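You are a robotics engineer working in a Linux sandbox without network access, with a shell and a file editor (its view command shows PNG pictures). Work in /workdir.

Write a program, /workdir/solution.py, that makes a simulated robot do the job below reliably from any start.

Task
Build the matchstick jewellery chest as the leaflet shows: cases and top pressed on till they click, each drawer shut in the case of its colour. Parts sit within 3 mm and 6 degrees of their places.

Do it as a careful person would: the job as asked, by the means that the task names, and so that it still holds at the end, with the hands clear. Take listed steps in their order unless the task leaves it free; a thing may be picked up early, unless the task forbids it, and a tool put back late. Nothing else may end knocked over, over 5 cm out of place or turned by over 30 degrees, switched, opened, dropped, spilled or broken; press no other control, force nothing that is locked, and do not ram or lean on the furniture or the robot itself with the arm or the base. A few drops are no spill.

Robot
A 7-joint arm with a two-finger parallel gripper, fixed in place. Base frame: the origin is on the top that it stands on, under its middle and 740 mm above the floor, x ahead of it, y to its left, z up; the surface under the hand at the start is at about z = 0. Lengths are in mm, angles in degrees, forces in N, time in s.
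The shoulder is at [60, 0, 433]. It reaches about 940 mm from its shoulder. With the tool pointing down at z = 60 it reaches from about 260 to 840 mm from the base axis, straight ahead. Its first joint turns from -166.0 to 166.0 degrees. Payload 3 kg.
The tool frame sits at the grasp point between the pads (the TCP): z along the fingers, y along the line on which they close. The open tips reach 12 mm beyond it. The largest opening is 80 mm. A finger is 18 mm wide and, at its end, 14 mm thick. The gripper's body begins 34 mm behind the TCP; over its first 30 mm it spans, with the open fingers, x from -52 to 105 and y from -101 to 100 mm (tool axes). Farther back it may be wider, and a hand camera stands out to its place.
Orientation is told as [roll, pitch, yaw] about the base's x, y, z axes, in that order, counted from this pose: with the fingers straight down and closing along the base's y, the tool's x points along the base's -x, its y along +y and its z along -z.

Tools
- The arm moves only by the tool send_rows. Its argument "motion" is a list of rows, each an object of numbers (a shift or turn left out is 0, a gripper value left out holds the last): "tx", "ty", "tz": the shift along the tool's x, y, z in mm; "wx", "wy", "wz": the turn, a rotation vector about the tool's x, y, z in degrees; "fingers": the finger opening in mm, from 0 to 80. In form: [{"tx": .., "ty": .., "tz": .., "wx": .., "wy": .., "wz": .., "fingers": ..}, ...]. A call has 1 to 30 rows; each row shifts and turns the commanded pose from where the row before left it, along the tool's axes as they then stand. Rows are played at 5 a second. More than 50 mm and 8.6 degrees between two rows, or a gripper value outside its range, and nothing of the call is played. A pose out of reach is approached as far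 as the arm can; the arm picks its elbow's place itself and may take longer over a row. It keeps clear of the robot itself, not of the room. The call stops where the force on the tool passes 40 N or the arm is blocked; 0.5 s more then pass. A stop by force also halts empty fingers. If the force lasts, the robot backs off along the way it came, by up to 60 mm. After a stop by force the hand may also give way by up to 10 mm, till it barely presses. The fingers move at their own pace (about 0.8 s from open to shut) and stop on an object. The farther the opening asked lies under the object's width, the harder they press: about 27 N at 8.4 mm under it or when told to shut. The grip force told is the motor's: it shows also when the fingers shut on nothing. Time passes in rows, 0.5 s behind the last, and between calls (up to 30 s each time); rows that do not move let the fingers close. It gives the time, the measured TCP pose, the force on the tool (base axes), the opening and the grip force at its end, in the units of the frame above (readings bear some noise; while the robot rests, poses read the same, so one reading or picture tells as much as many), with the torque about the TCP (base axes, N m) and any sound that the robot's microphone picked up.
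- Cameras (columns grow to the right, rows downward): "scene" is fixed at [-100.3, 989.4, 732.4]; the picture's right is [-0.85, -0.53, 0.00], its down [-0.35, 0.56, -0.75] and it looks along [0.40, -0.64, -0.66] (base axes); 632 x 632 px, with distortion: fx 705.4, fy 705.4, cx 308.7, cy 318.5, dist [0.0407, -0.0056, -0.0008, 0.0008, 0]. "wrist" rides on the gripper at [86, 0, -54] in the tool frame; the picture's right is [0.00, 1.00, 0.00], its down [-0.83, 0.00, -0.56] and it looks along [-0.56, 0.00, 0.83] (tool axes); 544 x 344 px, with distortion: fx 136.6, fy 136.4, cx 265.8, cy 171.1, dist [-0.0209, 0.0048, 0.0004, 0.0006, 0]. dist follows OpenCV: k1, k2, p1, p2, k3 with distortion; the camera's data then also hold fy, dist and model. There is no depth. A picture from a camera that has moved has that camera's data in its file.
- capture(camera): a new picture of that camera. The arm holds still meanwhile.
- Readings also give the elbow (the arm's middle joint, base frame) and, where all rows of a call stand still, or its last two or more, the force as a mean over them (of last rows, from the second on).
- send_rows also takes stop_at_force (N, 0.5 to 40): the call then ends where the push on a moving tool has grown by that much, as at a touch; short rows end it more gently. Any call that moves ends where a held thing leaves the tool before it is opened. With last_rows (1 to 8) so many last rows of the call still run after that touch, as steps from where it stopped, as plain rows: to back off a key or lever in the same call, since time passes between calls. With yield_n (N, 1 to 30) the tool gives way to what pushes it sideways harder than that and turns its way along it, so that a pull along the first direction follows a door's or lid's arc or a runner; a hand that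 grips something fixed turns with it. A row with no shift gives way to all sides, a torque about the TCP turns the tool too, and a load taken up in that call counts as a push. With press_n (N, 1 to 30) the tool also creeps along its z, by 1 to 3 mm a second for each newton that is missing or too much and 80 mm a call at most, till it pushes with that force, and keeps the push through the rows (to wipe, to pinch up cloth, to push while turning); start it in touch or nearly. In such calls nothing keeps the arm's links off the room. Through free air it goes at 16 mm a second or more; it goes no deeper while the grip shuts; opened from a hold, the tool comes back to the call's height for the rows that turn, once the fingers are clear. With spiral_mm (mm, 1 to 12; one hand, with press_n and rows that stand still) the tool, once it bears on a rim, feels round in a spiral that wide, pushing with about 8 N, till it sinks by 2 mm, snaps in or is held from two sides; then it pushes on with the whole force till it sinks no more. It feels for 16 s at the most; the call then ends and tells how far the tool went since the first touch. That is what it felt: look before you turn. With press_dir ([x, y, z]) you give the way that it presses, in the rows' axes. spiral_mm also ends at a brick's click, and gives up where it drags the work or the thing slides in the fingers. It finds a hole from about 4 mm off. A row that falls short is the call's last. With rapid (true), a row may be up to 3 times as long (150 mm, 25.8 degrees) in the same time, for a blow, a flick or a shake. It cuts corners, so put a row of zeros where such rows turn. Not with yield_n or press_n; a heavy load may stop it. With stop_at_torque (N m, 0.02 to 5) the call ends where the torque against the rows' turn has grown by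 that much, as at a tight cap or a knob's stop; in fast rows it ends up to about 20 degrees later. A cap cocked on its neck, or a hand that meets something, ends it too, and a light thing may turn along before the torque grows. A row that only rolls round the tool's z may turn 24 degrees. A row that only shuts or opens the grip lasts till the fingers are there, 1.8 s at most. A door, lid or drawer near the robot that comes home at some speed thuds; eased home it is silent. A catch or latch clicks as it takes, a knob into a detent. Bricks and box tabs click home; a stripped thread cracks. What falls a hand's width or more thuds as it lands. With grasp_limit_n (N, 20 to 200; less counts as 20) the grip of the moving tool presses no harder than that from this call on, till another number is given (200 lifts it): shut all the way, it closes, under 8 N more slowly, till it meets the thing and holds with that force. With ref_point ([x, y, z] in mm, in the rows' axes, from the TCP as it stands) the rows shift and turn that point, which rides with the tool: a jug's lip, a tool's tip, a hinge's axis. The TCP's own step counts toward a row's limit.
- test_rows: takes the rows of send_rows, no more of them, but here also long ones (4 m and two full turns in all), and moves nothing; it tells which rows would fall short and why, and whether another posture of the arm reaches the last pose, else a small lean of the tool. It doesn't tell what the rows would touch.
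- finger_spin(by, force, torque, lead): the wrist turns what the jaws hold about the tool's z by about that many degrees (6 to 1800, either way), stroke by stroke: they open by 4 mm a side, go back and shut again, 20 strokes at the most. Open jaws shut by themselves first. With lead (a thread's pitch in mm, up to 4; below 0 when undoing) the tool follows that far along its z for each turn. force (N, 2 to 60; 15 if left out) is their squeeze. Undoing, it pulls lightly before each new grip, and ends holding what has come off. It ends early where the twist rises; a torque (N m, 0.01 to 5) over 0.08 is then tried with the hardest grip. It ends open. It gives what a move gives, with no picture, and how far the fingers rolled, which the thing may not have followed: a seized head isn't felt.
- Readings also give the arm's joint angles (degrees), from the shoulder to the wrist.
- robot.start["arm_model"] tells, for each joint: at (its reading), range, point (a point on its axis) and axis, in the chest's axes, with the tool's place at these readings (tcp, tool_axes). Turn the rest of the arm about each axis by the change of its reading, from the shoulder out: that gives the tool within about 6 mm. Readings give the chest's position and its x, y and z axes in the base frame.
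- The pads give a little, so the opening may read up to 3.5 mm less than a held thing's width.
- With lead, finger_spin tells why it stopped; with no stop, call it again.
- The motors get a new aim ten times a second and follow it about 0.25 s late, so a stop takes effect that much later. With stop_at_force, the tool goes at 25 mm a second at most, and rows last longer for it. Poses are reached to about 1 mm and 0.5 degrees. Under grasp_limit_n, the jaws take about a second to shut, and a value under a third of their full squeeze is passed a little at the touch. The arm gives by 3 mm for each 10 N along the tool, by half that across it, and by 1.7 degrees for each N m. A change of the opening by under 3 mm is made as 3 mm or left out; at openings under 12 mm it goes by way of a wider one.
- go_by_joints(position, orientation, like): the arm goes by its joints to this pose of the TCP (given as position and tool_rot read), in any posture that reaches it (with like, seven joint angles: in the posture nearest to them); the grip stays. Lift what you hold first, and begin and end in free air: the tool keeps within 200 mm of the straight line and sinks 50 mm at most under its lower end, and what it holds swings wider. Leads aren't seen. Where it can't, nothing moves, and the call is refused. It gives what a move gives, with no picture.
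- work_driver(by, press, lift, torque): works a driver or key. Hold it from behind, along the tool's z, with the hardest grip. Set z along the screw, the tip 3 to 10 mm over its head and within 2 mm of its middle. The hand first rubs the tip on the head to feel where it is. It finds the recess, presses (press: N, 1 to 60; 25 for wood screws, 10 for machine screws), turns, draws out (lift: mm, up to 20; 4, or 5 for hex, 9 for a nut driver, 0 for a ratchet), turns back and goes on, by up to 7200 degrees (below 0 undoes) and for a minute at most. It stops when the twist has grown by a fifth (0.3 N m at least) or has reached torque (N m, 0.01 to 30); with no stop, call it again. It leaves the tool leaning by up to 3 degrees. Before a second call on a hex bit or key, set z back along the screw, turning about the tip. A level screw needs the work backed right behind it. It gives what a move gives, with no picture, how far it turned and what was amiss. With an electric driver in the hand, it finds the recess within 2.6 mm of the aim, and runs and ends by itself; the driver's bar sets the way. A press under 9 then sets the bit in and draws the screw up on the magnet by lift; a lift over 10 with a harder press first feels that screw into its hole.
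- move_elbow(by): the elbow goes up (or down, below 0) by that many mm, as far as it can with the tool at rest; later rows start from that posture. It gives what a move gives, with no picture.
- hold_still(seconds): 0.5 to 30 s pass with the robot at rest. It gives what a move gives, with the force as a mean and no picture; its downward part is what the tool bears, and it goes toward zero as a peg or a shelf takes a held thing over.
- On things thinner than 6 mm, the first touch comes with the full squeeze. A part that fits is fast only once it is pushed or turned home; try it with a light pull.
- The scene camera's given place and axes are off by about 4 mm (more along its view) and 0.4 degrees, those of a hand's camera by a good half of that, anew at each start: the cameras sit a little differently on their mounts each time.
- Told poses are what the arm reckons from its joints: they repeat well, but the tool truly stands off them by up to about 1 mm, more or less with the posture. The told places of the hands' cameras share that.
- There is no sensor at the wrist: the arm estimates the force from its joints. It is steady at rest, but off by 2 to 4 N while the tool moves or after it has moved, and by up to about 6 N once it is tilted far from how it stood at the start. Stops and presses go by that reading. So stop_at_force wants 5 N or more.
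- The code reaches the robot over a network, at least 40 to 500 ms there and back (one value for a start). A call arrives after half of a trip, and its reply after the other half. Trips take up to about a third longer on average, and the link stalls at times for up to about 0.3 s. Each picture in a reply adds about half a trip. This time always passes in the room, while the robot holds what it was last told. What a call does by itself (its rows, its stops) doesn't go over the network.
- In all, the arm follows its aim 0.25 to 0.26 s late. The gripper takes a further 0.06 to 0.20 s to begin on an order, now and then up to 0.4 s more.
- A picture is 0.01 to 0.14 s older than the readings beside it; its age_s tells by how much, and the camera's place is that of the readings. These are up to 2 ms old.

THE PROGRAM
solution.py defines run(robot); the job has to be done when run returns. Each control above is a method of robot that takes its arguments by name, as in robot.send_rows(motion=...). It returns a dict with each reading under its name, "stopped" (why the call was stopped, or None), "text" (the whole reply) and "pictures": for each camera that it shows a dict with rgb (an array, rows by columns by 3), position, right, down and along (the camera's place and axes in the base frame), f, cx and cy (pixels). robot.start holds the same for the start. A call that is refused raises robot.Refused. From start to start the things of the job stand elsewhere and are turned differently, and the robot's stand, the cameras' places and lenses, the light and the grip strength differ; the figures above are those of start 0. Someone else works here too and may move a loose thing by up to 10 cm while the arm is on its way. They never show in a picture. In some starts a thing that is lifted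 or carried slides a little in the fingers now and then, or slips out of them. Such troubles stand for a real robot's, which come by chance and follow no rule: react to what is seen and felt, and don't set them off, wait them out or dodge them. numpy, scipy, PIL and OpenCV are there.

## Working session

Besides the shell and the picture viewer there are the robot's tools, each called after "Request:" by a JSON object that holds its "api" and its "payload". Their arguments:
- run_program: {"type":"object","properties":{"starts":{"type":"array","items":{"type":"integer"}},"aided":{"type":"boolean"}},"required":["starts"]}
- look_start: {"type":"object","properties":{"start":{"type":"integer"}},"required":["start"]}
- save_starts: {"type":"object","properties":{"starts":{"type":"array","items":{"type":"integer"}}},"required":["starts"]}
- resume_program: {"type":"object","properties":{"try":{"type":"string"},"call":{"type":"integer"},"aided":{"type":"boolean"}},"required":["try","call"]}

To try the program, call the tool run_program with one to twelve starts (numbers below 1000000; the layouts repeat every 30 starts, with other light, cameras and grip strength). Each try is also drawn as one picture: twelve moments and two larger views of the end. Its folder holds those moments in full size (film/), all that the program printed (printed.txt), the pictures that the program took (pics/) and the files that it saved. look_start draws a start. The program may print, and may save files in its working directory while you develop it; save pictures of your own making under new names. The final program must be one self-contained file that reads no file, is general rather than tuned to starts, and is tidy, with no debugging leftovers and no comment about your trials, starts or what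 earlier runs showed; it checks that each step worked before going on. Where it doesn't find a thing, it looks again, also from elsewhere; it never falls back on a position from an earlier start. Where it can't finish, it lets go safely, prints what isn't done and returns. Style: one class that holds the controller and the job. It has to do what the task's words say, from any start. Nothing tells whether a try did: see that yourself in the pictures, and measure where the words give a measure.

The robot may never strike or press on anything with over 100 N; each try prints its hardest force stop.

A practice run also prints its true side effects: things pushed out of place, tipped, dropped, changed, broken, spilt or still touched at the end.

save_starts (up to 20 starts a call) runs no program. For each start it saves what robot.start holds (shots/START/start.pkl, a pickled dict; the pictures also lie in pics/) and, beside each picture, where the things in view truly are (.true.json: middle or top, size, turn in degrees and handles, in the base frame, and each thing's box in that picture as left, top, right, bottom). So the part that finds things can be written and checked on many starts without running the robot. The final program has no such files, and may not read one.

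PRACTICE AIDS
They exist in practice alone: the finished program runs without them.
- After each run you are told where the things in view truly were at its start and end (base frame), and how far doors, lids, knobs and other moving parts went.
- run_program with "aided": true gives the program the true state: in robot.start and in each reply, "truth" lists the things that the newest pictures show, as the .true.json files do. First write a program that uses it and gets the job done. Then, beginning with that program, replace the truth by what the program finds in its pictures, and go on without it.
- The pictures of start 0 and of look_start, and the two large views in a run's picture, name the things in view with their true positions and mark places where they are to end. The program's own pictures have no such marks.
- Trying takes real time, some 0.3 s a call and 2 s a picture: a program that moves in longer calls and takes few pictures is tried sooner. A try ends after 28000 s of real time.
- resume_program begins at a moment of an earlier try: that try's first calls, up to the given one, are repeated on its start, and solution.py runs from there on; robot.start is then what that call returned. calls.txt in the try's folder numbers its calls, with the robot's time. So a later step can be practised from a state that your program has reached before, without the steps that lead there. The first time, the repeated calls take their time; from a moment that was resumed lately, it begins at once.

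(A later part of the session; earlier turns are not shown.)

```bash
cd /workdir/dev/v2 && sed -n 1,520p job.py
```

```text
HERE = np.eye(4)
BOARD = (-120, 180), (-340, 340)
BOARD_TOP = 27
SEATS = {'foot': frame()}
SEATS.update({c + ' case': frame((0, 0, 14.2 + 30 * k)) for k, c in enumerate(COLOURS)})
SEATS['top'] = frame((0, 0, 134.2))
SEATS.update({c + ' drawer': frame((-2.5, 0, 21.4 + 30 * k)) for k, c in enumerate(COLOURS)})
SEATS.update({'mirror': frame((19.3, 0, 141.8)), 'left cone': frame((-11.4, 27, 149)),
              'right cone': frame((-11.4, -27, 149))})
BOUNDS = {'foot': ((-45, 45), (-52, 52), (0, 18)), 'case': ((-29, 29), (-29, 29), (0, 34)),
          'top': ((-29, 29), (-42, 42), (0, 25)), 'drawer': ((-40, 26), (-23, 23), (0, 19)),
          'mirror': ((-3, 3), (-28, 28), (0, 66)), 'cone': ((-8.5, 8.5), (-8.5, 8.5), (0, 35))}
WIDTHS = {'case': (58, 58), 'top': (58, 84), 'drawer': (53, 46), 'mirror': (6, 56), 'cone': (17, 17)}
CLICKING = ('case', 'top')
DEPTHS = {'case': 4, 'top': 4, 'mirror': 7, 'cone': 10}
STAND_OFFS = {'case': 32, 'top': 28, 'mirror': 48, 'cone': 32}
SAG = 12
ON_END = ((90, 0), (-90, 0), (0, 90), (0, -90))
STEADY_ENDS = {'case': ON_END, 'top': ON_END[2:], 'drawer': ON_END[1:], 'mirror': ON_END[:2], 'cone': ((104, 0),)}
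TUMBLES = {'case': (*ON_END, (180, 0)), 'top': (*ON_END, (166, 0)), 'drawer': (*ON_END[1:], (180, 0)),
           'mirror': ON_END, 'cone': ((104, 0),)}
GRIPS = {'case': (0, {0: 0, 180: 1}, {(0, 0, 21): 0, (-10, 0, 21): 1, (10, 0, 21): 1, (0, 0, 29): 2}),
         'top': (0, {90: 0, -90: 0}, {(0, 0, 7): 0, (0, -14, 7): 1, (0, 14, 7): 1, (0, -28, 7): 2, (0, 28, 7): 2}),
         'drawer': (0, {0: 0, 180: 0}, {(-2, 0, 10): 0, (-13, 0, 10): 0.5, (9, 0, 10): 0.5, (19, 0, 10): 1.5}),
         'mirror': (15, {0: 0, 180: 2, 90: 5, -90: 5}, {(0, 0, 42): 0, (0, 0, 55): 1}),
         'cone': (40, {180: 0, 0: 0}, {(-1.5, 0, 6): 0})}
INTERIM_GRIPS = {'case': (0, {90: 3, -90: 3}, {(0, y, z): z / 20 for y in (-20, 20) for z in (15, 25)}),
                 'drawer': (0, {90: 3, -90: 3}, {(0, -17, 10): 0, (0, 17, 10): 0}),
                 'mirror': (90, {0: 0, 180: 0}, {(0, 0, 28): 1, (0, 0, 14): 2})}
FRONTS = {'case': (-29, 26.5, (10, 25), 90), 'mirror': (-3, 25, (24, 49), 180)}
DRAWER_GRIP = tool((-25, 0, 16.5), 180, 60)
HAND = [box((-21, 21), (-101, 101), (-100, -34)), box((-54, -20), (-17, 17), (-84, -46)),
        box((-13.5, 13.5), (-22, 22), (-13, 13), frame((92, 0, -64.5), pitch=-34)),
        box((20, 95), (-12, 12), (-125, -72)), box((-50, 50), (-92, 50), (-160, -100)),
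        box((-58, 58), (-58, 58), (-265, -150))]
CAMERA = np.array([86, 0, -54])
CONE_WAIST = np.array([0, 0, 7.5])
OVER_BOARD = np.array([(u, v, 0) for u, v in ((130, -260), (-60, -230), (70, 0), (-40, 260), (120, 200), (-70, 0))])
ROUND_BOARD = np.array([(u, v, 0) for u, v in ((-210, 0), (-210, 220), (-210, -220), (30, 430), (30, -430))])


def kind(name):
    return name.split()[-1]


def corners(name, pose):
    return moved(pose, MODELS[name]['edges'][:, 0])


def resting(name, pitch=0, roll=0):
    """The part lying on level 0 with the given tilts, its middle over the origin."""
    pose = frame(pitch=pitch, roll=roll)
    return shifted(pose, -np.r_[moved(pose, MODELS[name]['middle'])[:2], corners(name, pose)[:, 2].min()])


def rests(name):
    """The ways in which the part may lie, upright first."""
    return [resting(name, *tilts) for tilts in ((0, 0), *TUMBLES[kind(name)])]


def twins(name, pose, yaws=range(0, 360, 30)):
    return [pose @ frame(yaw=yaw) for yaw in yaws] if kind(name) == 'cone' else [pose]


def room_for(name, pose, boxes):
    return gaps(*box(*BOUNDS[kind(name)], pose), *map(np.array, zip(*boxes))).min()


def tilt(pose):
    return np.degrees(np.arccos(np.clip(pose[2, 2], -1, 1)))


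def apart(a, b):
    return norm(a[:3, 3] - b[:3, 3]) + norm(turn_between(a, b))


def beside(pose, others):
    return any(norm((pose - other)[:3, 3]) < 45 for other in others)


def front_shade(view, name, pose):
    """How bright and brown a part's front is beside its rim: little at an opening or glass, 0.55 if it is not seen."""
    origin, (x, rim, (low, high), _) = view['place'][:3, 3], FRONTS[kind(name)]
    points = moved(pose, np.array(list(itertools.product([x], (-rim, rim, *range(-19, 20, 2)), np.linspace(low, high, 8)))))
    rays, distance, pixels = unit(points - origin), norm(points - origin, axis=1), project(view, points)
    if ((rays @ pose[:3, 0] < distance / 620) | (cast(view['others'], origin, rays)[0] < distance) | ~within(view, pixels)).any():
        return 0.55
    shades = np.maximum(colours_at(view, points) @ [(1, 0.3), (0, 0.3), (-1, 0.3)], 0) + 4
    deepest = shades[16:][np.argsort(distance[16:])[:60]]
    return np.clip(min(deepest.mean(0) / shades[:16].mean(0)), 0.2, 0.8)


def facing(views, name, pose):
    """A case or the mirror, turned if the pictures show that its front is on another side."""
    if kind(name) not in FRONTS:
        return pose
    turns = [pose @ frame(yaw=yaw) for yaw in range(0, 360, FRONTS[kind(name)][3])]
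    return min(turns, key=lambda turn: sum(front_shade(view, name, turn) for view in views) + 0.12 * (turn is not turns[0]))


def spot_board(view, places, support, rough=None):
    """The board's pose, found by the foot in its cleats at one of the places, or None."""
    nest = MODELS['nest']
    seeds = spread_over(colourful(view, places, 15), [HERE], 15)
    nests = [search(view, nest, pose, pose, (4, 4, 0, 0, 0, 5), 7, 2)['pose'] for pose in hunt(view, nest, seeds, 5, 6)]
    poses = [pose @ frame(yaw=yaw) for pose in nests for yaw in (0, 90, 180, 270)]
    fits = [search(view, MODELS['bench'], pose, pose, (6, 6, 6, 0.5, 0.5, 2), 10, 2)
            for pose in poses if rough is None or norm(turn_between(pose, rough)) < 20]
    poses = [fit['pose'] for fit in sorted(fits, key=score) if fit['support'] > support]
    return frame((*poses[-1][:2, 3], BOARD_TOP), heading(poses[-1])) if poses else None


def width(name, grip):
    """How wide the part is between the fingers."""
    return WIDTHS[kind(name)][np.abs(grip[:2, 1]).argmax()]


def span(name, grip):
    """The opening with which the fingers pass the part."""
    return width(name, grip) + 8 + 22 * abs(grip[2, 1])


def fingertips(pose, opening):
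    """The height of the lowest point of the fingers."""
    return moved(pose, np.array(list(itertools.product((-9, 9), (-opening / 2 - 14, opening / 2 + 14), (12,)))))[:, 2].min()


class ChestBuilder:
    def __init__(self, robot):
        self.robot = robot
        self.random = np.random.default_rng(0)
        self.loose, self.lost = {}, {}
        self.built = ['foot']
        self.foot = self.board = self.holder = None
        self.held = self.in_hand = self.taken_from = None
        self.clicked = False
        self.failed_grips, self.unreached = [], []
        self.shoulder = np.add(robot.start['chest position'], robot.start['arm_model']['point'][1])
        self.note(robot.start)
        self.aim = self.pose
        self.mount = inv(self.pose) @ develop(robot.start['pictures']['wrist'])['place']

    # ---- the arm

    def note(self, reply):
        roll, pitch, yaw = reply['tool_rot']
        self.pose = tool(reply['position'], yaw, pitch, roll)
        self.force = np.array(reply['ft_force'])
        self.opening = reply['opening']
        self.joints = np.array(reply['joint angles'])
        return reply

    def slipped(self):
        return self.held and self.opening < width(self.held, inv(self.in_hand)) - 4

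    def play(self, rows, **options):
        for first in range(0, len(rows), 30):
            reply = self.note(self.robot.send_rows(motion=rows[first:first + 30], **options))
            self.clicked |= 'snap' in reply['text']
            cut_short = reply['stopped'] or 'out of reach' in reply['text']
            if cut_short:
                self.aim = self.pose
            if self.slipped():
                raise RuntimeError(f'the {self.held} slipped out of the fingers')
            if cut_short:
                raise RuntimeError('the arm was stopped on its way')
        return reply

    def follow(self, legs, **options):
        """Moves through free air along legs of poses, the first of which is where the arm is aimed now."""
        rows = [row for poses in legs for row in rows_through(poses) + [{}]]
        self.aim = legs[-1][-1]
        reply = self.play(rows + [{}], **options)
        self.aim = blend(self.aim, self.pose, [0.3 if apart(self.aim, self.pose) < 3 else 1])[0]
        return reply

    def move(self, goal, step=15, **options):
        count = max(1, norm(goal[:3, 3] - self.aim[:3, 3]) / step, norm(turn_between(self.aim, goal)) / 8)
        return self.follow([blend(self.aim, goal, np.linspace(0, 1, int(np.ceil(count)) + 1))], **options)

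    def settle(self, goal, within=0.45):
        for _ in range(3):
            self.move(goal, 6)
            if np.abs(goal - self.pose)[:3, 3].max() < within and norm(turn_between(self.pose, goal)) < 0.5:
                break

    def nudge(self, by):
        """Shifts the aim a little, also against something in the way."""
        start, self.aim = self.aim, shifted(self.aim, by)
        return self.play(rows_through([start, self.aim]))

    def fingers(self, opening):
        return self.play([{'fingers': float(opening)}])

    def wrists(self, poses):
        axis = poses[:, :3, 2]
        flange = poses[:, :3, 3] - 207 * axis
        side = self.shoulder + (0, 0, 290) + (flange - self.shoulder) * (0.3, 0.3, 0) - flange
        return flange + 88 * unit(side - axis * (side * axis).sum(1, keepdims=True))

    def stretch(self, poses):
        return norm(self.wrists(poses) - self.shoulder, axis=1)

    def bend(self, poses):
        """How much more the tool points toward the base than the forearm does, and how far it points aside."""
        reach = self.wrists(poses) - self.shoulder
        length, way = norm(reach, axis=1), (poses[:, :2, 2] @ (1, 1j)) * np.conj(unit(reach[:, :2]) @ (1, 1j))
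        forearm = np.arccos(-reach[:, 2] / length) - np.arccos(np.minimum(1, (length ** 2 + 47600) / (786 * length)))
        return np.degrees(forearm - np.arcsin(way.real)) - 12, np.degrees(np.abs(np.arcsin(way.imag)))

    def postures(self, poses):
        """The joint angles with which the arm, moving them least, would pass through the poses."""
        arm, passed = self.robot.start['arm_model'], [self.joints]
        for pose in poses:
            link, axes, points = frame(self.robot.start['chest position']), [], []
            for axis, point, angle in zip(np.array(arm['axis']), np.array(arm['point']), passed[-1] - arm['at']):
                turn = cv2.Rodrigues(np.radians(angle) * axis)[0]
                link[:3] = link[:3] @ np.r_[np.c_[turn, point - turn @ point], [(0, 0, 0, 1)]]
                axes.append(link[:3, :3] @ axis)
                points.append(moved(link, point))
            link[:3] = link[:3] @ np.r_[np.r_[arm['tool_axes'], [arm['tcp']]].T, [(0, 0, 0, 1)]]
            rates = np.c_[np.radians(np.cross(axes, link[:3, 3] - points)), axes].T
            wanted = np.r_[(pose - link)[:3, 3], link[:3, :3] @ turn_between(link, pose)]
            passed.append(passed[-1] + np.linalg.pinv(rates) @ wanted)
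        return np.array(passed)

    def angles(self, pose):
        """Yaw, pitch and roll, and how far the yaw lies from the middle of the wrist's range."""
        turn = pose @ DOWN
        yaw, pitch, roll = np.degrees(np.arctan2([turn[1, 0], -turn[2, 0], turn[2, 1]], [turn[0, 0], norm(turn[2, 1:3]), turn[2, 2]]))
        x, y, _ = pose[:3, 3] - 207 * pose[:3, 2] - self.shoulder
        middle = np.degrees(np.arctan2(y, x)) + 45
        wound = (yaw - middle + 180) % 360 - 180
        return middle + wound, pitch, roll, abs(wound)

    # ---- keeping clear

    def places(self):
        return {**self.loose, **{name: self.foot @ SEATS[name] for name in self.built}}

    def boxes(self, skip=None):
        bounds = {**BOUNDS, 'top': (*BOUNDS['top'][:2], (0, 15))} if 'top' in self.built else BOUNDS
        return [box(*bounds[kind(name)], pose) for name, pose in self.places().items() if name != skip]

    def things(self, skip=None):
        """Boxes round the parts, the cleats, the leaflet and the mirror's holder."""
        fixed = [box((-57, 57), (-64, 64), (0, 10), self.board),
                 box((0, 60), (-400, 400), (0, 400), self.board @ frame((197, 0, -27), pitch=36))]
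        if self.holder is not None and skip != 'mirror':
            fixed.append(box((-10, 10), (-34, 34), (0, 10), self.holder))
        return fixed + self.boxes(skip)

    def obstacles(self, skip=None):
        """Boxes round the board, the table, the robot's base and the things. A missing part may lie on the chest."""
        boxes = [box(*BOARD, (-60, 0), self.board), box((-2000, 2000), (-2000, 2000), (-90, -BOARD_TOP), self.board),
                 box((-200, 152), (-133, 218), (0, 103))] + self.things(skip)
        if self.lost and skip is None and len(self.built) > 1:
            boxes.append(box((-30, 30), (-42, 42), (0, max(SEATS[name][2, 3] for name in self.built) + 66), self.foot))
        return boxes

    def clearance(self, poses, obstacles, opening, load=()):
        """For each pose and obstacle, the gap to the hand and its load, up to 20 mm."""
        solids = HAND + list(load)
        for side, (z, thick) in itertools.product((-1, 1), (((-4, 12), 15), ((-12, -4), 21), ((-34, -12), 27))):
            solids.append(box((-9, 9), (side * opening / 2, side * (opening / 2 + thick)), z))
        wrists = np.tile(np.eye(4), (len(poses), 1, 1, 1))
        wrists[:, 0, :3, 3] = self.wrists(poses)
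        mine = np.concatenate([poses[:, None] @ np.array([s[0] for s in solids]), wrists], 1)
        halves = np.array([s[1] for s in solids] + [(58, 58, 58)])
        others, sizes = (np.array(column) for column in zip(*obstacles))
        inside = np.einsum('psok,okl->psol', mine[:, :, None, :3, 3] - others[:, :3, 3], others[:, :3, :3])
        result = (np.abs(inside) - sizes).max(-1) - norm(halves, axis=1)[:, None]
        p, s, o = np.nonzero(result < 20)
        result[p, s, o] = gaps(mine[p, s], halves[s], others[o], sizes[o])
        return np.minimum(result.min(1), 20)

    def comfort(self, poses, opening, skip=None):
        """How well hand and arm fit at these poses: under 0 they do not, 1 is ample."""
        poses = np.array(poses)
        if any(apart(poses[-1], goal) < 25 for goal in self.unreached):
            return -1
        free, stretch = self.clearance(poses, self.obstacles(skip), opening).min(0), self.stretch(poses)
        (_, pitch, _, wound), (inward, aside) = self.angles(poses[0]), self.bend(poses)
        return min(1, free[:2].min() - 0.3, (free[2:].min() - 1.5) / 4, (stretch.min() - 230) / 50, (714 - stretch.max()) / 8,
                   (155 - wound + 0.7 * min(0, pitch)) / 10, (86 - abs(pitch)) / 4, (20 + inward + aside / 4).min() / 8)

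    @staticmethod
    def poses_of(states):
        poses = np.tile(np.eye(4), (len(states), 1, 1))
        poses[:, :3, 3] = states[:, :3]
        poses[:, :3, :3] = Rotation.from_euler('ZYX', states[:, 3:], degrees=True).as_matrix()
        return poses @ DOWN

    def sweep(self, a, b, step=25, turn=8):
        count = max(1, norm((b - a)[:3]) / step, np.abs(b - a)[3:].sum() / turn)
        return self.poses_of(np.linspace(a, b, int(np.ceil(count)) + 1))

    def plan(self, goal, room, sway, flare, bend):
        """A low, short way to goal as a list of states: x, y, z, yaw, pitch, roll."""
        ends = np.array([self.aim, goal])
        first, last = (np.r_[pose[:3, 3], self.angles(pose)[:3]] for pose in ends)
        obstacles = self.obstacles() + [box(*BOARD, (0, 55 if self.lost else 22), self.board)]
        load = [box(*BOUNDS[kind(self.held)], self.in_hand)] if self.held else []
        obstacles += [(shifted(pose, (0, 0, SAG)), halves) for pose, halves in self.things() if self.held]
        end_gaps, end_stretch, end_bend = self.clearance(ends, obstacles, self.opening, load), self.stretch(ends), self.bend(ends)[0]

        def free(poses):
            away, stretch = norm(poses[:, None, :3, 3] - ends[:, :3, 3], axis=2), self.stretch(poses)
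            wanted = np.minimum(15, (end_gaps - 1.5 + flare * away[..., None]).min(1))
            return ((stretch > np.minimum(room, (end_stretch - 15 + 0.1 * away).min(1))) & (stretch < 716)
                    & (self.bend(poses)[0] > np.minimum(bend, (end_bend - 4 + 0.15 * away).min(1)))
                    & (self.clearance(poses, obstacles, self.opening, load) > wanted).all(1))

        def passable(a, b):
            return free(self.sweep(a, b, 12, 5)).all()

        if passable(first, last):
            return [first, last]
        draw = self.random
        spread = moved(self.board, draw.uniform((-170, -340, 40), (180, 340, 330), (5000, 3)))
        turns = first[3:] + np.clip(draw.uniform(-0.2, 1.2, (5000, 1)), 0, 1) * (last - first)[3:]
        turns += draw.normal(0, (sway, sway / 2, 0), turns.shape)
        near = [end + draw.normal(0, reach, (150, 6)) * (1, 1, 1, sway / 60, sway / 120, 0)
                for end in (first, last) for reach in (15, 40)]
        states = np.concatenate([np.c_[spread, turns], *near])
        states = np.concatenate([[first, last], *(batch[free(self.poses_of(batch))] for batch in np.split(states, 8))])
        lengths, neighbours = cKDTree(states).query(states, min(24, len(states)))
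        i, j = np.repeat(np.arange(len(states)), neighbours.shape[1]), neighbours.ravel()
        u, v, z = moved(inv(self.board), states[:, :3]).T
        toll = 1 + bool(self.held) * (np.abs(z) / 100 + 2 * ((u < -90) | (u > 150) | (np.abs(v) > 310)))
        costs = 1 + lengths.ravel() * (toll[i] + toll[j])
        for _ in range(80):
            graph = csr_matrix((costs, (i, j)), (len(states), len(states)))
            previous = dijkstra(graph, directed=False, indices=1, return_predecessors=True)[1]
            if previous[0] < 0:
                return None
            way = [0]
            while way[-1] != 1:
                way.append(previous[way[-1]])
            blocked = [(a, b) for a, b in zip(way, way[1:]) if not passable(states[a], states[b])]
            for a, b in blocked:
                costs[(i == a) & (j == b) | (i == b) & (j == a)] = np.inf
            if not blocked:
                route = [0]
                while route[-1] != 1:
                    route.append(next(k for k in way[::-1] if passable(states[route[-1]], states[k])))
                return list(states[route])
        return None

    def routes(self, goal):
        """Ways to goal, each a list of legs. Those that end with the wrist nearly flipped come last."""
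        awkward = []
        for limits in ((290, 0, 0.3), (290, 15, 0.2), (290, 25, 0.1), (330, 30, 0.1), (270, 40, 0.05), (250, 50, 0)):
            for bend in (-90, 5):
                states = self.plan(goal, *limits, bend)
                if states is None:
                    break
                legs = list(zip(states, states[1:]))
                joints = self.postures(np.concatenate([self.sweep(*leg) for leg in legs]))[-1]
                if abs(joints[4]) - joints[5] < 75:
                    yield legs
                else:
                    awkward.append((abs(joints[4]) - joints[5], legs))
        yield from (legs for _, legs in sorted(awkward, key=lambda route: route[0]))

    def travel(self, goal):
        """Goes to goal round everything that is known, and tells whether there was a way."""
        for legs in self.routes(goal):
            trial = [row for leg in legs for row in rows_through(self.sweep(*leg, 150, 30))]
            if 'fall short' not in self.robot.test_rows(motion=trial[:30])['text']:
                self.follow([self.sweep(*leg) for leg in legs])
                if abs(self.joints[2]) > 12:
                    self.note(self.robot.move_elbow(by=300))
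                    self.aim = self.pose
                return True
        self.unreached.append(goal)
        return False

    # ---- seeing

    def picture(self):
        self.note(self.robot.hold_still(seconds=0.5))
        view = develop(self.robot.capture(camera='wrist')['pictures']['wrist'])
        return {**view, 'hand': self.pose, 'place': self.pose @ self.mount, 'fingers': (hand_shape(self.opening), self.pose)}

    def setting(self, view, *names):
        """The view, told of all known bodies but those named."""
        places = {**self.places(), 'cleats': self.board, 'holder': self.holder if 'mirror' in self.built else None}
        if self.held:
            places[self.held] = view['hand'] @ self.in_hand
        others = [(MODELS[name], pose) for name, pose in places.items() if pose is not None and name not in names]
        others.append(view['fingers'])
        return among(view, others + [(MODELS['board'], self.board)] * ('board' not in names), others)

    def find_board(self):
        """Finds the board roughly, with the arm drawn back and aside where that is needed to see it."""
        places = np.mgrid[-900:900:10, -900:900:10, BOARD_TOP:BOARD_TOP + 1].reshape(3, -1).T
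        bearing = np.degrees(np.arctan2(self.pose[1, 3], self.pose[0, 3]))
        for turn, camera in itertools.product((None, 0, -25, 25), ('scene', 'wrist')):
            if turn is not None:
                self.move(frame(yaw=bearing + turn) @ tool((400, 0, 420), 0, -20))
            view = among(develop(self.robot.capture(camera=camera)['pictures'][camera]), [])
            self.board = self.foot = spot_board(view, places[norm(places, axis=1) < 900], 0.45)
            if self.board is not None:
                return
        raise RuntimeError('the work board is not in sight')

    def calibrate(self):
        """Finds the board exactly, and how the hand's camera sits on its mount."""
        views, found = [], False
        for yaw, pitch, x, z in ((0, 0, -20, 130), (-30, 25, 20, 90), (45, 0, 0, 85), (120, 0, 0, 85), (180, 45, 0, 85)):
            if self.travel(self.board @ tool((x, 0, z), yaw, pitch)):
                view = self.picture()
                views.append(among(view, [view['fingers']]))
                if not found:
                    near = moved(self.board, np.mgrid[-48:49:6, -48:49:6, 0:1].reshape(3, -1).T)
                    board = spot_board(views[-1], near, 0.35, self.board)
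                    found = board is not None
                    self.board = self.foot = board if found else self.board
        fit = refine(views, MODELS['bench'], self.board, self.board, (4, 4, 0.7, 0, 0, 1), self.board, (8, 6, 4, 3, 2, 2),
                     mount=(2.5, 2.5, 2.5, 0.3, 0.3, 0.3))
        if len(views) < 3 or fit['support'] < 0.25:
            raise RuntimeError('the foot is not seen clearly')
        self.board = self.foot = fit['pose']
        self.mount = fit['mount'] @ self.mount
        return [{**view, 'place': view['hand'] @ self.mount} for view in views[::-1]]

    def plain(self, view, name, pose):
        """Whether the picture would show the part well if it lay at pose."""
        origin, points = view['place'][:3, 3], corners(name, pose)
        distance = norm(points - origin, axis=1)
        unhidden = cast(view['others'], origin, unit(points - origin))[0] > distance - 8
        return (unhidden & within(view, project(view, points), 6) & (distance < 330)).mean() > 0.8

    def askew(self, name, pose):
        """Whether the part does not lie flat, or touches something on which it may be propped up."""
        flat = any(abs(tilt(pose) - tilt(rest)) < 1 for rest in rests(name))
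        return not flat or room_for(name, pose, self.things(name)) < 3

    def model(self, name, pose):
        """How the part looks at pose: the mirror comes standing in a holder."""
        in_holder = self.holder is None or norm((pose - self.holder)[:3, 3]) < 8
        return MODELS['stand' if name == 'mirror' and tilt(pose) < 10 and in_holder else name]

    def shows(self, view, name, pose):
        """Whether the part is to be seen at pose."""
        view = self.setting(view, name)
        return resemblance(overlapping(view) if self.askew(name, pose) else view, self.model(name, pose), pose[None])[0] > 0.49

    def locate(self, views, name, pose):
        """Fits a resting part to the first picture, then to all that show it; gives a rating (0 for none) and the pose."""
        model, askew = self.model(name, pose), self.askew(name, pose)
        level = frame(moved(pose, model['middle']), heading(pose))
        spread = (3, 3, 3, 5, 5, 5) if askew else (3, 3, 0.3, 0, 0, 0 if kind(name) == 'cone' and tilt(pose) < 45 else 5)
        pose = search(views[0], model, pose, level, spread, 7, 4 if askew else 2)['pose']
        views = views[:1] + [view for view in views[1:] if self.plain(view, name, pose)]
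        pose = facing(views, name, pose)
        fit = refine(views, model, pose, level, spread, pose, (4, 3, 2))
        views += [overlapping(view) for view in views if askew]
        looks = {other: np.mean([resemblance(view, self.model(other, pose), fit['pose'][None]) for view in views])
                 for other in (name, *self.lost) if kind(other) == kind(name)}
        return (looks[name] + fit['support'] - 0.07 * askew) * (looks[name] >= max(looks.values())), fit['pose']

    def places_in(self, view, off_board):
        """A grid of places on the board, and on the table round it, that the picture shows from above."""
        grid = np.mgrid[-330:180:6, -540:540:6, 0:1].reshape(3, -1).T
        on_board = (np.abs(grid - (30, 0, 0)) < (150, 340, 1)).all(1)
        grid[~on_board, 2] = -BOARD_TOP
        places = moved(self.board, grid[on_board | off_board])
        return places[norm(places[:, :2] - view['place'][:2, 3], axis=1) < 1.2 * (view['place'][2, 3] - BOARD_TOP)]

    def lying(self, view, name, tumbled):
        """Poses in which the part seems to lie flat."""
        places, seeds = self.places_in(view, tumbled), []
        for rest in rests(name)[:None if tumbled else 1]:
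            rise = moved(rest, MODELS[name]['middle'])
            seeds.append(spread_over(colourful(view, places + rise, 7) - rise, [rest], 15))
        return hunt(view, MODELS[name], np.concatenate(seeds), 3, 4)

    def perched(self, view, name):
        """Poses in which the part seems to lie on other things or against them."""
        model, places, draw = MODELS[name], self.places_in(view, True), self.random
        places = np.r_[colourful(view, places + (0, 0, 15), 15), places[norm((places - self.foot[:3, 3])[:, :2], axis=1) < 75]]
        if not len(places):
            return []
        seeds = spread_over(np.zeros((1, 3)), [resting(name), *rests(name)], 5)
        seeds = seeds[draw.integers(len(seeds), size=150000)]
        seeds[:, :3, :3] = Rotation.from_rotvec(draw.normal(0, 18, (len(seeds), 3)), degrees=True).as_matrix() @ seeds[:, :3, :3]
        seeds[:, :3, 3] = draw.choice(places, len(seeds)) - seeds[:, :3, :3] @ model['middle']
        drop = dropper([body for body in view['others'] if body is not view['fingers']], model, view['place'][:3, 3])
        return [pose for pose in hunt(overlapping(view), model, drop(seeds), 3, 12, 6, drop) if self.askew(name, pose)]

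    def candidates(self, view, name, tumbled):
        poses = self.lying(view, name, tumbled) + (self.perched(view, name) if tumbled else [])
        if kind(name) == 'case':
            poses = [min((pose @ frame(yaw=yaw) for yaw in (0, 90, 180, 270)[:4 if tilt(pose) < 45 else 1]),
                         key=lambda pose: norm(turn_between(pose, self.lost[name]))) for pose in poses]
        if kind(name) in ('mirror', 'top'):
            poses += [pose @ frame(yaw=180) for pose in poses if tilt(pose) < 45]
        return [pose for k, pose in enumerate(poses) if all(apart(pose, other) > 8 for other in poses[:k])]

    def finds(self, views, names, tumbled, firsts=1):
        """Where the first pictures seem to show missing parts, as (rating, pose, name), the best borne out by all first."""
        known, finds = [self.setting(view) for view in views if names], []
        for k, name in itertools.product(range(len(known[:firsts])), names):
            for pose in self.candidates(known[k], name, tumbled):
                if all(apart(pose, other) > 5 for _, other, named in finds if named == name):
                    finds.append((*self.locate(known[k:] + known[:k], name, pose), name))
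        finds = [(rating, pose, name) for rating, pose, name in finds if room_for(name, pose, self.obstacles(name)) > -9]
        return sorted(finds, key=lambda find: -find[0])

    def found(self, name, pose):
        del self.lost[name]
        self.loose[name] = pose
        if name == 'mirror' and self.holder is None:
            self.holder = pose

    def find(self, views, names, least=0.95):
        """Looks in the first picture for missing parts that stand upright on the board."""
        for rating, pose, name in self.finds(views, [name for name in names if name in self.lost], False):
```

```bash
cd /workdir/dev/v2 && sed -n 520,1060p job.py | head -c 29500
```

```text
        for rating, pose, name in self.finds(views, [name for name in names if name in self.lost], False):
            if rating > least and name in self.lost and room_for(name, pose, self.boxes()) > -5 and self.shows(views[0], name, pose):
                self.found(name, pose)

    def survey(self, view, skip=None):
        """Checks that the loose parts which the picture shows still lie where they did."""
        for name, pose in list(self.loose.items()):
            if name != skip and self.plain(self.setting(view, name), name, pose) and not self.shows(view, name, pose):
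                self.lost[name] = self.loose.pop(name)

    def look_down_on(self, spot, heights=(190, 250, 330), aside=(0, 0)):
        """A list with a picture of the spot from over it or from aside, empty if the arm does not get there."""
        poses = [tool((0, 0, 0), heading(self.board) + yaw, pitch) for yaw in (0, 180, 90, -90) for pitch in (14, 0)]
        poses.sort(key=lambda pose: abs(self.angles(shifted(pose, spot))[0] - self.angles(self.pose)[0]))
        for height, pose in itertools.product(heights, poses):
            pose = shifted(pose, np.r_[spot[:2] + aside, BOARD_TOP + height] - pose[:3, :3] @ CAMERA)
            _, down, along = moved(inv(pose @ self.mount), spot)
            if -0.85 < down / along < 0.4 and self.comfort([pose], self.opening + 25) > 0.9 and self.travel(pose):
                view = self.picture()
                self.survey(view)
                return [view]
        return []

    def look_round(self, name, pose):
        """Pictures of a part from its four sides, taken as they are asked for."""
        middle, level = moved(pose, MODELS[name]['middle']), frame(yaw=heading(pose))
        heights = np.add((130, 170, 230, 310), max(20, middle[2] - BOARD_TOP))
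        for way in ((1, 0), (0, 1), (-1, 0), (0, -1)):
            yield from self.look_down_on(middle, heights, 110 * level[:2, :2] @ way)

    def examine(self, name, hint):
        """Looks at a likely find from all sides. Keeps the missing parts that are surely there, and gives the other finds."""
        views = list(self.look_round(name, hint))
        while True:
            finds = [(rating - 0.3 * (sum(self.plain(self.setting(view), name, pose) for view in views) < 2), pose, name)
                     for rating, pose, name in self.finds(views, self.lost, True, 4)]
            rating, pose, name = max(finds, key=lambda find: find[0], default=(0, hint, name))
            if rating < 1.1 or not beside(pose, [hint]):
                return finds
            self.found(name, pose)

    def track_down(self, name):
        """Looks for a part that fell or was moved, and for all others that are missing, as they may be in the way."""
        last, examined, doubtful = self.lost[name][:3, 3], [], []
        for spot in sorted([last, *moved(self.board, np.r_[OVER_BOARD, ROUND_BOARD])], key=lambda spot: norm((spot - last)[:2])):
            hints = self.finds(self.look_down_on(spot), self.lost, True)
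            while hints := [(rating, pose, which) for rating, pose, which in hints
                            if rating > 0.75 and which in self.lost and not beside(pose, examined)]:
                examined.append(hints[0][1])
                finds = self.examine(hints[0][2], hints[0][1])
                doubtful += [(rating - 0.15 * beside(pose, self.failed_grips), pose) for rating, pose, which in finds
                             if rating > 0.88 and which == name and beside(pose, examined[-1:])]
                hints = finds + hints
            if not self.lost:
                return
        if name in self.lost and doubtful:
            self.found(name, max(doubtful, key=lambda find: find[0])[1])
        if name in self.lost:
            raise RuntimeError(f'the {name} is not in sight')

    def take_stock(self, views):
        """Finds all parts on the board, the mirror and the cones last as bits of the others may look like them."""
        for v in (-220, 220):
            views = self.look_down_on(moved(self.board, np.array([30, v, 0]))) + views
        parts = list(SEATS)
        for names in (parts[1:-3], parts[-3:-2], parts[-2:]):
            for least, first in itertools.product((1.15, 0.95), range(len(views))):
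                self.find(views[first:] + views[:first], names, least)
            for spot in moved(self.board, OVER_BOARD):
                if self.lost.keys() & names:
                    views = self.look_down_on(spot) + views
                    self.find(views, names)

    def see_held(self, view):
        """Finds how the held part sits in the fingers, and tells whether it has neither slid nor swung."""
        view, model = self.setting(view, self.held), MODELS[self.held]
        about, pose = frame(self.pose[:3, 3], heading(self.pose)), self.pose @ self.in_hand
        askew = np.degrees(np.arccos(min(1, np.abs(self.in_hand[1, :3]).max())))
        side, roll = 0.3 + askew / 10, 0.2 + askew / 3
        fit = search(view, model, pose, about, (0.6, side, 0.3, roll, 0.4, 0.3), 5, 2)
        slid = search(view, model, pose, about, (3, side, 6, roll, 8, 0.3), 20, 8)
        for drop in range(12, int(corners(self.held, pose)[:, 2].max() - fingertips(self.pose, 0)), 12):
            if slid['support'] < 0.45 and kind(self.held) != 'cone':
                lower = search(view, model, shifted(pose, (0, 0, -drop)), about, (3, side, 5, roll, 8, 0.3), 16, 8)
                slid = lower if lower['score'] > 1.2 * max(slid['score'], fit['score']) + 2 else slid
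        if apart(slid['pose'], fit['pose']) > 3 or slid['support'] < 0.3:
            slid = max(slid, search(view, model, slid['pose'], about, (3, side, 4, roll, 6, 0.3), 12, 8), key=score)
        gain = 1.1 if apart(slid['pose'], fit['pose']) > 4.5 else 1.35
        if slid['score'] > max(gain * fit['score'], fit['score'] + 1) and (kind(self.held) != 'cone' or slid['support'] > 0.5):
            fit = slid
        self.in_hand = inv(self.pose) @ fit['pose']
        return apart(fit['pose'], pose) < 2.5

    def see_chest(self, view):
        """Finds the chest in its cleats, and gives its pose, which is not kept if it leans."""
        names = [name for name in self.built if kind(name) in ('foot', 'case', 'top')]
        view, model = self.setting(view, *names), joined(*((MODELS[name], SEATS[name]) for name in names))
        level = frame((*self.foot[:2, 3], self.board[2, 3]), heading(self.foot))
        upright = search(view, model, level, level, (1, 1, 0.4, 0.08, 0.08, 1), 6, 2)
        leaning = search(view, model, level, level, (2, 2, 2, 2, 3, 2), 14, 3)
        if leaning['score'] > 1.15 * upright['score'] + 2 and leaning['support'] > max(0.28, upright['support']):
            return leaning['pose']
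        if upright['support'] > 0.22:
            self.foot = upright['pose']
        return self.foot

    def see_both(self):
        """Looks at the held part and the chest; tells whether the one sits as it did and the other stands upright."""
        view = self.picture()
        steady = self.see_held(view)
        return tilt(self.see_chest(view)) < 1 and steady

    def see_placed(self, name, view):
        """Where a part that was put on the chest lies, counted from its seat, or None if it is not seen there."""
        seat = self.see_chest(view) @ SEATS[name]
        view, model = self.setting(view, name), MODELS[name]
        if kind(name) == 'drawer':
            model = shape(model['solids'][-1])
            knob = max((seat @ frame((x, 0, 0)) for x in range(-30, 2)), key=lambda pose: vividness(view, model, pose))
            fit = refine([view], model, knob, seat, (1.5, 0.5, 0.3, 0, 0, 0), knob)
        else:
            fit = search(view, model, seat, seat, (1.5, 1.5, 1, 0, 0, 0) if kind(name) == 'cone' else (1, 1, 2, 1, 1, 1), 12, 4)
        if fit['support'] < 0.15 or resemblance(view, model, fit['pose'][None])[0] < 0.3:
            return None
        return inv(seat) @ fit['pose']

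    # ---- taking and putting down

    def hover(self, name, pose, grasp):
        """The pose just over the part from which the fingers slide down along its sides to grasp."""
        grip = inv(pose) @ grasp
        side = pose[:3, np.abs(grip[:2, 1]).argmax()]
        up = (0, 0, 1) - side * side[2]
        return shifted(grasp, up / up[2] * (corners(name, pose)[:, 2].max() + 9 - fingertips(grasp, span(name, grip))))

    def fits_at(self, name, pose, grip):
        grasp = pose @ grip
        if grasp[2, 2] > -0.2 or abs(grasp[2, 1]) > 0.75:
            return -1
        return self.comfort(blend(grasp, self.hover(name, pose, grasp), (0, 0.33, 0.67, 1)), span(name, grip), name)

    def fits_seat(self, name, grip):
        seat = self.foot @ SEATS[name]
        if kind(name) == 'drawer':
            return self.comfort([seat @ frame((x, 0, 0)) @ grip for x in (-24, -50, -75)], span(name, grip), name)
        if kind(name) in CLICKING and grip[2, 2] > -0.74:
            return -1
        return self.comfort([shifted(seat @ grip, (0, 0, z)) for z in (0, 25)], span(name, grip), name)

    def grips(self, name, pose, table=GRIPS):
        """Ways to hold the part where it lies, as (cost, pose, grip), with the grip in the part's frame."""
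        ideal, yaws, anchors = table.get(kind(name), (0, {}, {}))
        level = corners(name, pose)[:, 2].min() + (3 if tilt(pose) < 45 else 1.5)
        leans = (0, 7, -7, 13, -13) if kind(name) == 'case' and table is GRIPS else (0,)
        for twin, yaw, anchor, pitch, lean in itertools.product(twins(name, pose), yaws, anchors, range(-180, 180, 10), leans):
            grip = tool(anchor, yaw, ideal + pitch, lean)
            if (twin @ grip)[2, 2] > -0.3 or abs((twin @ grip)[2, 1]) > 0.7:
                continue
            for _ in range(2):
                grip[2, 3] += max(0, 3 - fingertips(grip, span(name, grip))) * (grip[2, 2] < 0.1)
                grip[:3, 3] += max(0, level - fingertips(twin @ grip, span(name, grip))) * twin[2, :3]
            if kind(name) != 'cone' or moved(inv(grip), CONE_WAIST)[2] < 12:
                yield abs(pitch) / 25 + yaws[yaw] + anchors[anchor] + abs(lean) / 3, twin, grip

    def choose_grip(self, name, options, usable):
        """The best of the ways to take a loose part, among those with a grip that usable rates above 0."""
        best, least = None, np.inf
        for cost, pose, grip in sorted(options, key=lambda option: option[0]):
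            if cost >= least:
                break
            cost += (0, 3, np.inf)[min(2, sum(apart(pose @ grip, failed) < 15 for failed in self.failed_grips))]
            cost += abs(self.angles(pose @ grip)[3]) / 400 + max(0, 8 - self.bend((pose @ grip)[None])[0][0]) / 12
            comfort = self.fits_at(name, pose, grip) if cost < least else 0
            comfort = min(comfort, usable(grip)) if comfort > 0 else 0
            if comfort > 0 and cost + 3 * (1 - comfort) < least:
                best, least = (pose, grip), cost + 3 * (1 - comfort)
        return best

    def final_grip(self, name, pose):
        """A way to take the part with which it can go straight to its seat."""
        options = [(0, pose, DRAWER_GRIP)] * int(tilt(pose) < 10) if kind(name) == 'drawer' else self.grips(name, pose)
        return self.choose_grip(name, options, lambda grip: self.fits_seat(name, grip))

    def interim_grip(self, name):
        """A way to take the part with which it can be put down elsewhere, upright if that can be."""
        options = [option for table in (GRIPS, INTERIM_GRIPS) for option in self.grips(name, self.loose[name], table)]
        for places in self.free_places(name):
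            choice = self.choose_grip(name, options, lambda grip: any(self.fits_at(name, place, grip) > 0.7 for place in places))
            if choice:
                return choice
        return None

    def take(self, name, expected, grip, just_seen):
        """Takes the part with this grip. Gives False if a closer look or the fingers show that it lies otherwise."""
        self.loose[name] = expected
        if not self.travel(self.hover(name, expected, expected @ grip)):
            return False
        self.fingers(span(name, grip))
        view = self.picture()
        pose = self.locate([self.setting(view, name)], name, expected)[1]
        if self.shows(view, name, pose):
            self.loose[name] = pose
        elif not just_seen:
            self.lost[name] = self.loose.pop(name)
        self.survey(view, name)
        self.find([view], self.lost)
        pose = self.loose.get(name)
        if pose is None or apart(pose, expected) > 12 or self.fits_at(name, pose, grip) <= 0:
            return False
        grasp = pose @ grip
        hover = self.hover(name, pose, grasp)
        self.failed_grips.append(grasp)
        self.move(hover)
        self.lost[name] = self.loose.pop(name)
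        self.move(shifted(grasp, (0, 0, 3)), 5, stop_at_force=9)
        self.settle(grasp, 0.6)
        self.fingers(0)
        if abs(self.opening - width(name, grip)) > 3.5:
            self.fingers(span(name, grip))
            self.move(hover, 5)
            return False
        self.failed_grips.pop()
        del self.lost[name]
        self.held, self.in_hand = name, shifted(inv(grip), (inv(self.pose) @ grasp)[:3, 3] * (1, 0, 1))
        self.clicked, self.taken_from = False, pose
        self.move(hover, 5)
        return True

    def holding_at(self, place):
        return place @ inv(self.in_hand)

    def let_go(self):
        name, self.held = self.held, None
        self.fingers(span(name, inv(self.in_hand)))

    def free_places(self, name):
        """Lists of poses on the board in which to put the part down, those that help most toward its seat first."""
        final = DRAWER_GRIP if kind(name) == 'drawer' else min(self.grips(name, HERE), key=lambda option: option[0])[2]
        spots = [self.board @ frame((u, v, 0)) for u in (-66, 0, 70) for v in (150, 190, 230, 270, -150, -210, -270)]
        room = [room_for(name, spot, self.obstacles(name)[2:]) for spot in spots]
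        upright = [spot for spot, gap in zip(spots, room) if gap > 15 and self.fits_at(name, spot, final) > 0.7]
        roomy = [spot for spot, gap in zip(spots, room) if gap > 40]
        turned = [spot @ frame(yaw=yaw) for spot in roomy[:2] + roomy[4::3] for yaw in self.random.permutation(range(0, 360, 90))]
        on_end = [spot @ resting(name, *tilts) for spot in turned for tilts in STEADY_ENDS[kind(name)]]
        if name != 'mirror':
            yield from (upright, turned)
        if kind(name) in ('mirror', 'cone'):
            yield [place for place in on_end if self.final_grip(name, place)]
        yield from (on_end, upright)

    def free_place(self, name):
        grip = inv(self.in_hand)
        places = (place for places in self.free_places(name) for place in places if self.fits_at(name, place, grip) > 0.5)
        return next(places, self.taken_from)

    def set_on(self, place):
        """Lowers the held part to a place and lets go, unless it meets something well above. Tells whether it let go."""
        name, goal, start = self.held, self.holding_at(place), self.aim
        try:
            self.move(shifted(goal, (0, 0, 2)), 5, stop_at_force=9)
            self.move(shifted(goal, (0, 0, -0.5)), 2)
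            self.loose[name] = place
        except RuntimeError:
            if self.pose[2, 3] > goal[2, 3] + 12 or self.slipped():
                self.unreached.append(start)
                self.move(start)
                return False
            self.lost[name] = place
        self.let_go()
        self.move(self.hover(name, place, self.pose))
        return True

    def put_down(self):
        """Puts the held part on a free place, or else back where it was, to be taken otherwise."""
        name = self.held
        for attempt in range(8):
            place = self.free_place(name) if attempt < 6 else self.taken_from
            back = place is self.taken_from
            if back:
                self.failed_grips.append(self.holding_at(place))
            if self.travel(self.hover(name, place, self.holding_at(place))):
                view = self.picture()
                self.see_held(view)
                self.survey(view)
                self.find([view], self.lost)
                free = room_for(name, place, self.boxes()) > (-5 if back else 10)
                if free and (back or self.fits_at(name, place, inv(self.in_hand)) > 0) and self.set_on(place):
                    return
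        raise RuntimeError(f'no room to put the {name} down')

    def pushes(self, name):
        """Ways to push a loose part over the board, as (merit, where the shut fingers start, how they shift)."""
        pose, things = self.loose[name], self.things(name)
        middle, points = moved(pose, MODELS[name]['middle']), corners(name, pose)
        floor, room = points[:, 2].min(), room_for(name, pose, things)
        low = floor + max(1.5, 0.8 * (middle[2] - floor) - 7)
        for bearing, length in itertools.product(range(0, 360, 15), (35, 80, 140)):
            way, across = frame(yaw=heading(self.board) + bearing)[:3, :2].T
            rooms = [room_for(name, shifted(pose, share * length * way), things) for share in (0.1, 0.3, 0.5, 0.75, 1)]
            u, v, _ = moved(inv(self.board), middle + length * way)
            if min(rooms) < min(room, 3) - 1.5 or floor > BOARD_TOP - 5 and not (-95 < u < 160 and abs(v) < 315):
                continue
            behind = middle + (((points - middle) @ way).min() - 24) * way
            for yaw, pitch, level, side in itertools.product(range(0, 360, 45), (0, 20, -20, 40, 58), (low, low + 10), (0, 9, -9)):
                start = tool(behind + side * across, heading(self.board) + yaw, pitch)
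                start[2, 3] += level - fingertips(start, 0)
                path = [shifted(start, by) for by in ((0, 0, 0), (length + 10) * way / 2, (length + 10) * way, (0, 0, 50))]
                landing = self.clearance(np.array([start, path[-1]]), [box(*BOUNDS[kind(name)], pose)], 0).min()
                if level < points[:, 2].max() - 3 and landing > 1.5 and (comfort := self.comfort(path, 0, name)) > 0:
                    yield min(rooms[-1], 50) + 20 * comfort - abs(pitch) / 10 - abs(side) - level + low, start, (length + 10) * way

    def push_clear(self, name):
        """Pushes a part that the fingers cannot get round to where there is more room."""
        pushes = sorted(self.pushes(name), key=lambda push: self.random.uniform(0, 8) - push[0])
        self.fingers(0)
        for _, start, shift in pushes[:8]:
            if self.travel(shifted(start, (0, 0, 50))):
                self.lost[name] = self.loose.pop(name)
                self.move(start, 5, stop_at_force=9)
                self.move(shifted(start, shift), 5, stop_at_force=9)
                self.move(shifted(start, 0.9 * shift + (0, 0, 3)), 5)
                self.move(shifted(self.aim, (0, 0, 50)))
                return
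        self.lost[name] = self.loose.pop(name)
        raise RuntimeError(f'no way to get at the {name}')

    def fetch(self, name):
        """Gets the part into the hand, held as its seat needs it."""
        for _ in range(8):
            missed = name in self.lost
            if missed:
                self.track_down(name)
            final = self.final_grip(name, self.loose[name])
            choice = final or self.interim_grip(name)
            if not choice:
                self.push_clear(name)
            elif self.take(name, *choice, missed):
                if final:
                    return
                self.put_down()
        raise RuntimeError(f'no way to take the {name}')

    # ---- the job

    def line_up(self, name, offset):
        """Brings the held part to an offset from its seat, till a new look agrees."""
        out = -self.foot[:3, 0] if kind(name) == 'drawer' else self.foot[:3, 2]
        for _ in range(5):
            if self.fits_seat(name, inv(self.in_hand)) <= 0:
                break
            target = self.foot @ SEATS[name] @ frame(offset)
            if apart(self.holding_at(target), self.aim) > 7:
                short = 15 - (self.pose @ self.in_hand - target)[:3, 3] @ out
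                if short > 1:
                    self.move(shifted(self.aim, short * out), 8)
                self.move(shifted(self.holding_at(target), 15 * out), 8)
            self.settle(self.holding_at(target))
            if self.clicked or self.see_both():
                return
        raise RuntimeError(f'the {name} cannot be lined up with its seat')

    def bring(self, name, offset):
        if not self.travel(self.holding_at(self.foot @ SEATS[name] @ frame(offset))):
            raise RuntimeError(f'no way to the seat of the {name}')
        if not self.see_both():
            self.see_both()

    def push_down(self, force, free):
        """Lowers the tool till something clicks or it bears force more than free."""
        for _ in range(24):
            if self.clicked or self.force[2] - free > force:
                break
            self.nudge((0, 0, -1.5))

    def lower_in(self, name):
        """Feels the held part into its seat, and presses a case or the top home."""
        depth = DEPTHS[kind(name)]
        self.bring(name, (0, 0, STAND_OFFS[kind(name)]))
        step = 0.8 if name == 'mirror' else 1.4
        for x, y in ((0, 0), (0, 0), (1, 0), (-1, 0), (0, 1), (0, -1), (2, 0), (-2, 0), (1, 1), (-1, -1), (1, -1), (-1, 1)):
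            self.line_up(name, (0, 0, depth + 4))
            goal = self.holding_at(self.foot @ SEATS[name] @ frame((step * x, step * y, 0)))
            if not self.clicked:
                self.settle(shifted(goal, (0, 0, depth + 1.5)))
            free = self.force[2]
            self.push_down(7, free)
            if self.clicked or self.pose[2, 3] - goal[2, 3] < 0.6 * depth:
                self.push_down(21 if kind(name) in CLICKING else 0, free)
                self.nudge((0, 0, self.pose[2, 3] - self.aim[2, 3]))
                return
            self.move(shifted(self.pose, (0, 0, 4)), 4)
        raise RuntimeError(f'the {name} does not find its seat')

    def press_home(self, name):
        """Presses on the middle of a part with shut fingers."""
        over = self.foot @ SEATS[name] @ tool((0, 0, 54), heading(self.pose) - heading(self.foot))
        if not self.travel(over):
            return
        self.fingers(0)
        self.move(shifted(over, (0, 0, -3 if kind(name) == 'case' else -22)), 6)
        self.push_down(32, self.force[2])
        self.move(over, 6)
        self.fingers(66)

    def leave_on_seat(self, name):
        self.let_go()
        self.built.append(name)
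        self.move(self.hover(name, self.foot @ SEATS[name], self.pose), 8)

    def put_on(self, name):
        if name not in self.built:
            self.fetch(name)
            self.lower_in(name)
            self.leave_on_seat(name)
        views = itertools.chain([self.picture()], self.look_round(name, self.foot @ SEATS[name]))
        offsets = (self.see_placed(name, view) for view in views)
        if not any(self.clicked or offset is not None and norm(offset[:3, 3]) < 3 for offset in offsets):
            self.built.remove(name)
            self.lost[name] = self.foot @ SEATS[name]
            raise RuntimeError(f'the {name} is not on its seat')
        if not self.clicked and kind(name) in CLICKING:
            self.press_home(name)
            if not self.clicked:
                raise RuntimeError(f'the {name} does not click')

    def at_knob(self, name, x, z=9.5):
        return self.foot @ SEATS[name] @ tool((x, 0, z), 180, 60)

    def shut(self, name):
        """Pushes a drawer by its knob till it is seen shut."""
        self.fingers(0)
        for stop in (-53.5, -52.5, -51.5):
            self.move(self.at_knob(name, -78), 10)
            self.move(self.at_knob(name, stop - 4), 3)
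            self.settle(self.at_knob(name, stop))
            self.move(self.at_knob(name, -78, 15), 10)
            offset = self.see_placed(name, self.picture())
            if offset is not None and offset[0, 3] > -1.3:
                return
        raise RuntimeError(f'the {name} does not shut')

    def feed(self, name, offset):
        """Moves the held drawer on to an offset from its seat, and tells whether it got there or pushed the chest."""
        self.move(self.holding_at(self.foot @ SEATS[name] @ frame(offset)), 2)
        view = self.picture()
        steady = self.see_held(view)
        reached = inv(self.see_chest(view) @ SEATS[name]) @ self.pose @ self.in_hand
        return steady and reached[0, 3] > offset[0] - 2.3

    def slide_in(self, name):
        self.fetch(name)
        self.bring(name, (-74, 0, 14))
        for y, z in ((0, 1.3), (0, 1.3), (0, 0.7), (0, 1.9), (0.8, 1.3), (-0.8, 1.3), (0, 2.5)):
            self.line_up(name, (-56.5, y, z))
            self.settle(self.holding_at(self.foot @ SEATS[name] @ frame((-55, y, z))), 0.35)
            if self.feed(name, (-46.5, y, z)) and self.feed(name, (-40, y, z)):
                break
            self.draw_out(name)
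            self.see_both()
        else:
            raise RuntimeError(f'the {name} does not go into its case')
        self.move(self.holding_at(self.foot @ SEATS[name] @ frame((-20, 0, 1))), 3)
        self.let_go()
        self.built.append(name)
        self.move(self.at_knob(name, -78, 12), 10)

    def put_in(self, name):
        if name not in self.built:
            self.slide_in(name)
        self.shut(name)

    def draw_out(self, name):
        depth = (inv(self.foot @ SEATS[name]) @ self.pose @ self.in_hand)[0, 3]
        self.move(shifted(self.pose, self.foot[:3, 0] * (-62 - depth)), 3)

    def recover(self, name):
        """Gets the hand free after something went wrong."""
        self.note(self.robot.hold_still(seconds=1))
        self.aim = self.pose
        at_case = self.held and kind(name) == 'drawer' and apart(self.holding_at(self.foot @ SEATS[name]), self.pose) < 60
        if self.slipped():
            self.lost[name], self.held = self.pose @ self.in_hand, None
        if self.held and self.clicked:
            self.leave_on_seat(name)
        elif self.held:
            if at_case:
                self.draw_out(name)
            else:
                self.move(shifted(self.pose, (0, 0, 20)), 5)
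            self.put_down()
            if name in self.loose:
                self.lost[name] = self.loose.pop(name)
        elif at_case:
            self.fingers(54)
            self.move(self.at_knob(name, -78, 15), 10)
            if self.see_placed(name, self.picture()) is not None:
                del self.lost[name]
                self.built.append(name)
        else:
            self.fingers(min(80, self.opening + 13))
            self.move(shifted(self.pose, (0, 0, 35)), 8)

    def fit_part(self, name):
        self.failed_grips, self.unreached = [], []
        for attempt in range(6):
            try:
                if attempt:
                    self.recover(name)
                return self.put_in(name) if kind(name) == 'drawer' else self.put_on(name)
            except (RuntimeError, self.robot.Refused) as trouble:
                print(f'Trouble: {trouble}.')
        raise RuntimeError(f'the {name} could not be fitted')

    def withdraw(self):
        """Sets down what is still held on whatever lies under it, and lifts the hand clear."""
        with contextlib.suppress(RuntimeError, self.robot.Refused):
            if self.held:
                self.move(shifted(self.pose, (0, 0, -self.pose[2, 3])), 5, stop_at_force=7)
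        with contextlib.suppress(RuntimeError, self.robot.Refused):
            if self.held:
                self.let_go()
            self.move(shifted(self.pose, (0, 0, 60)))

    def build(self):
        to_do = list(SEATS)[1:]
        try:
            self.find_board()
            self.lost = dict.fromkeys(to_do, self.board)
            self.take_stock(self.calibrate())
            while to_do:
                self.fit_part(to_do[0])
                del to_do[0]
            print('The chest is built.')
        except (RuntimeError, self.robot.Refused) as trouble:
            print(f'Stopped, as {trouble}. Not done: {", ".join(to_do)}.')
        finally:
            self.withdraw()


def run(robot):
    ChestBuilder(robot).build()
```

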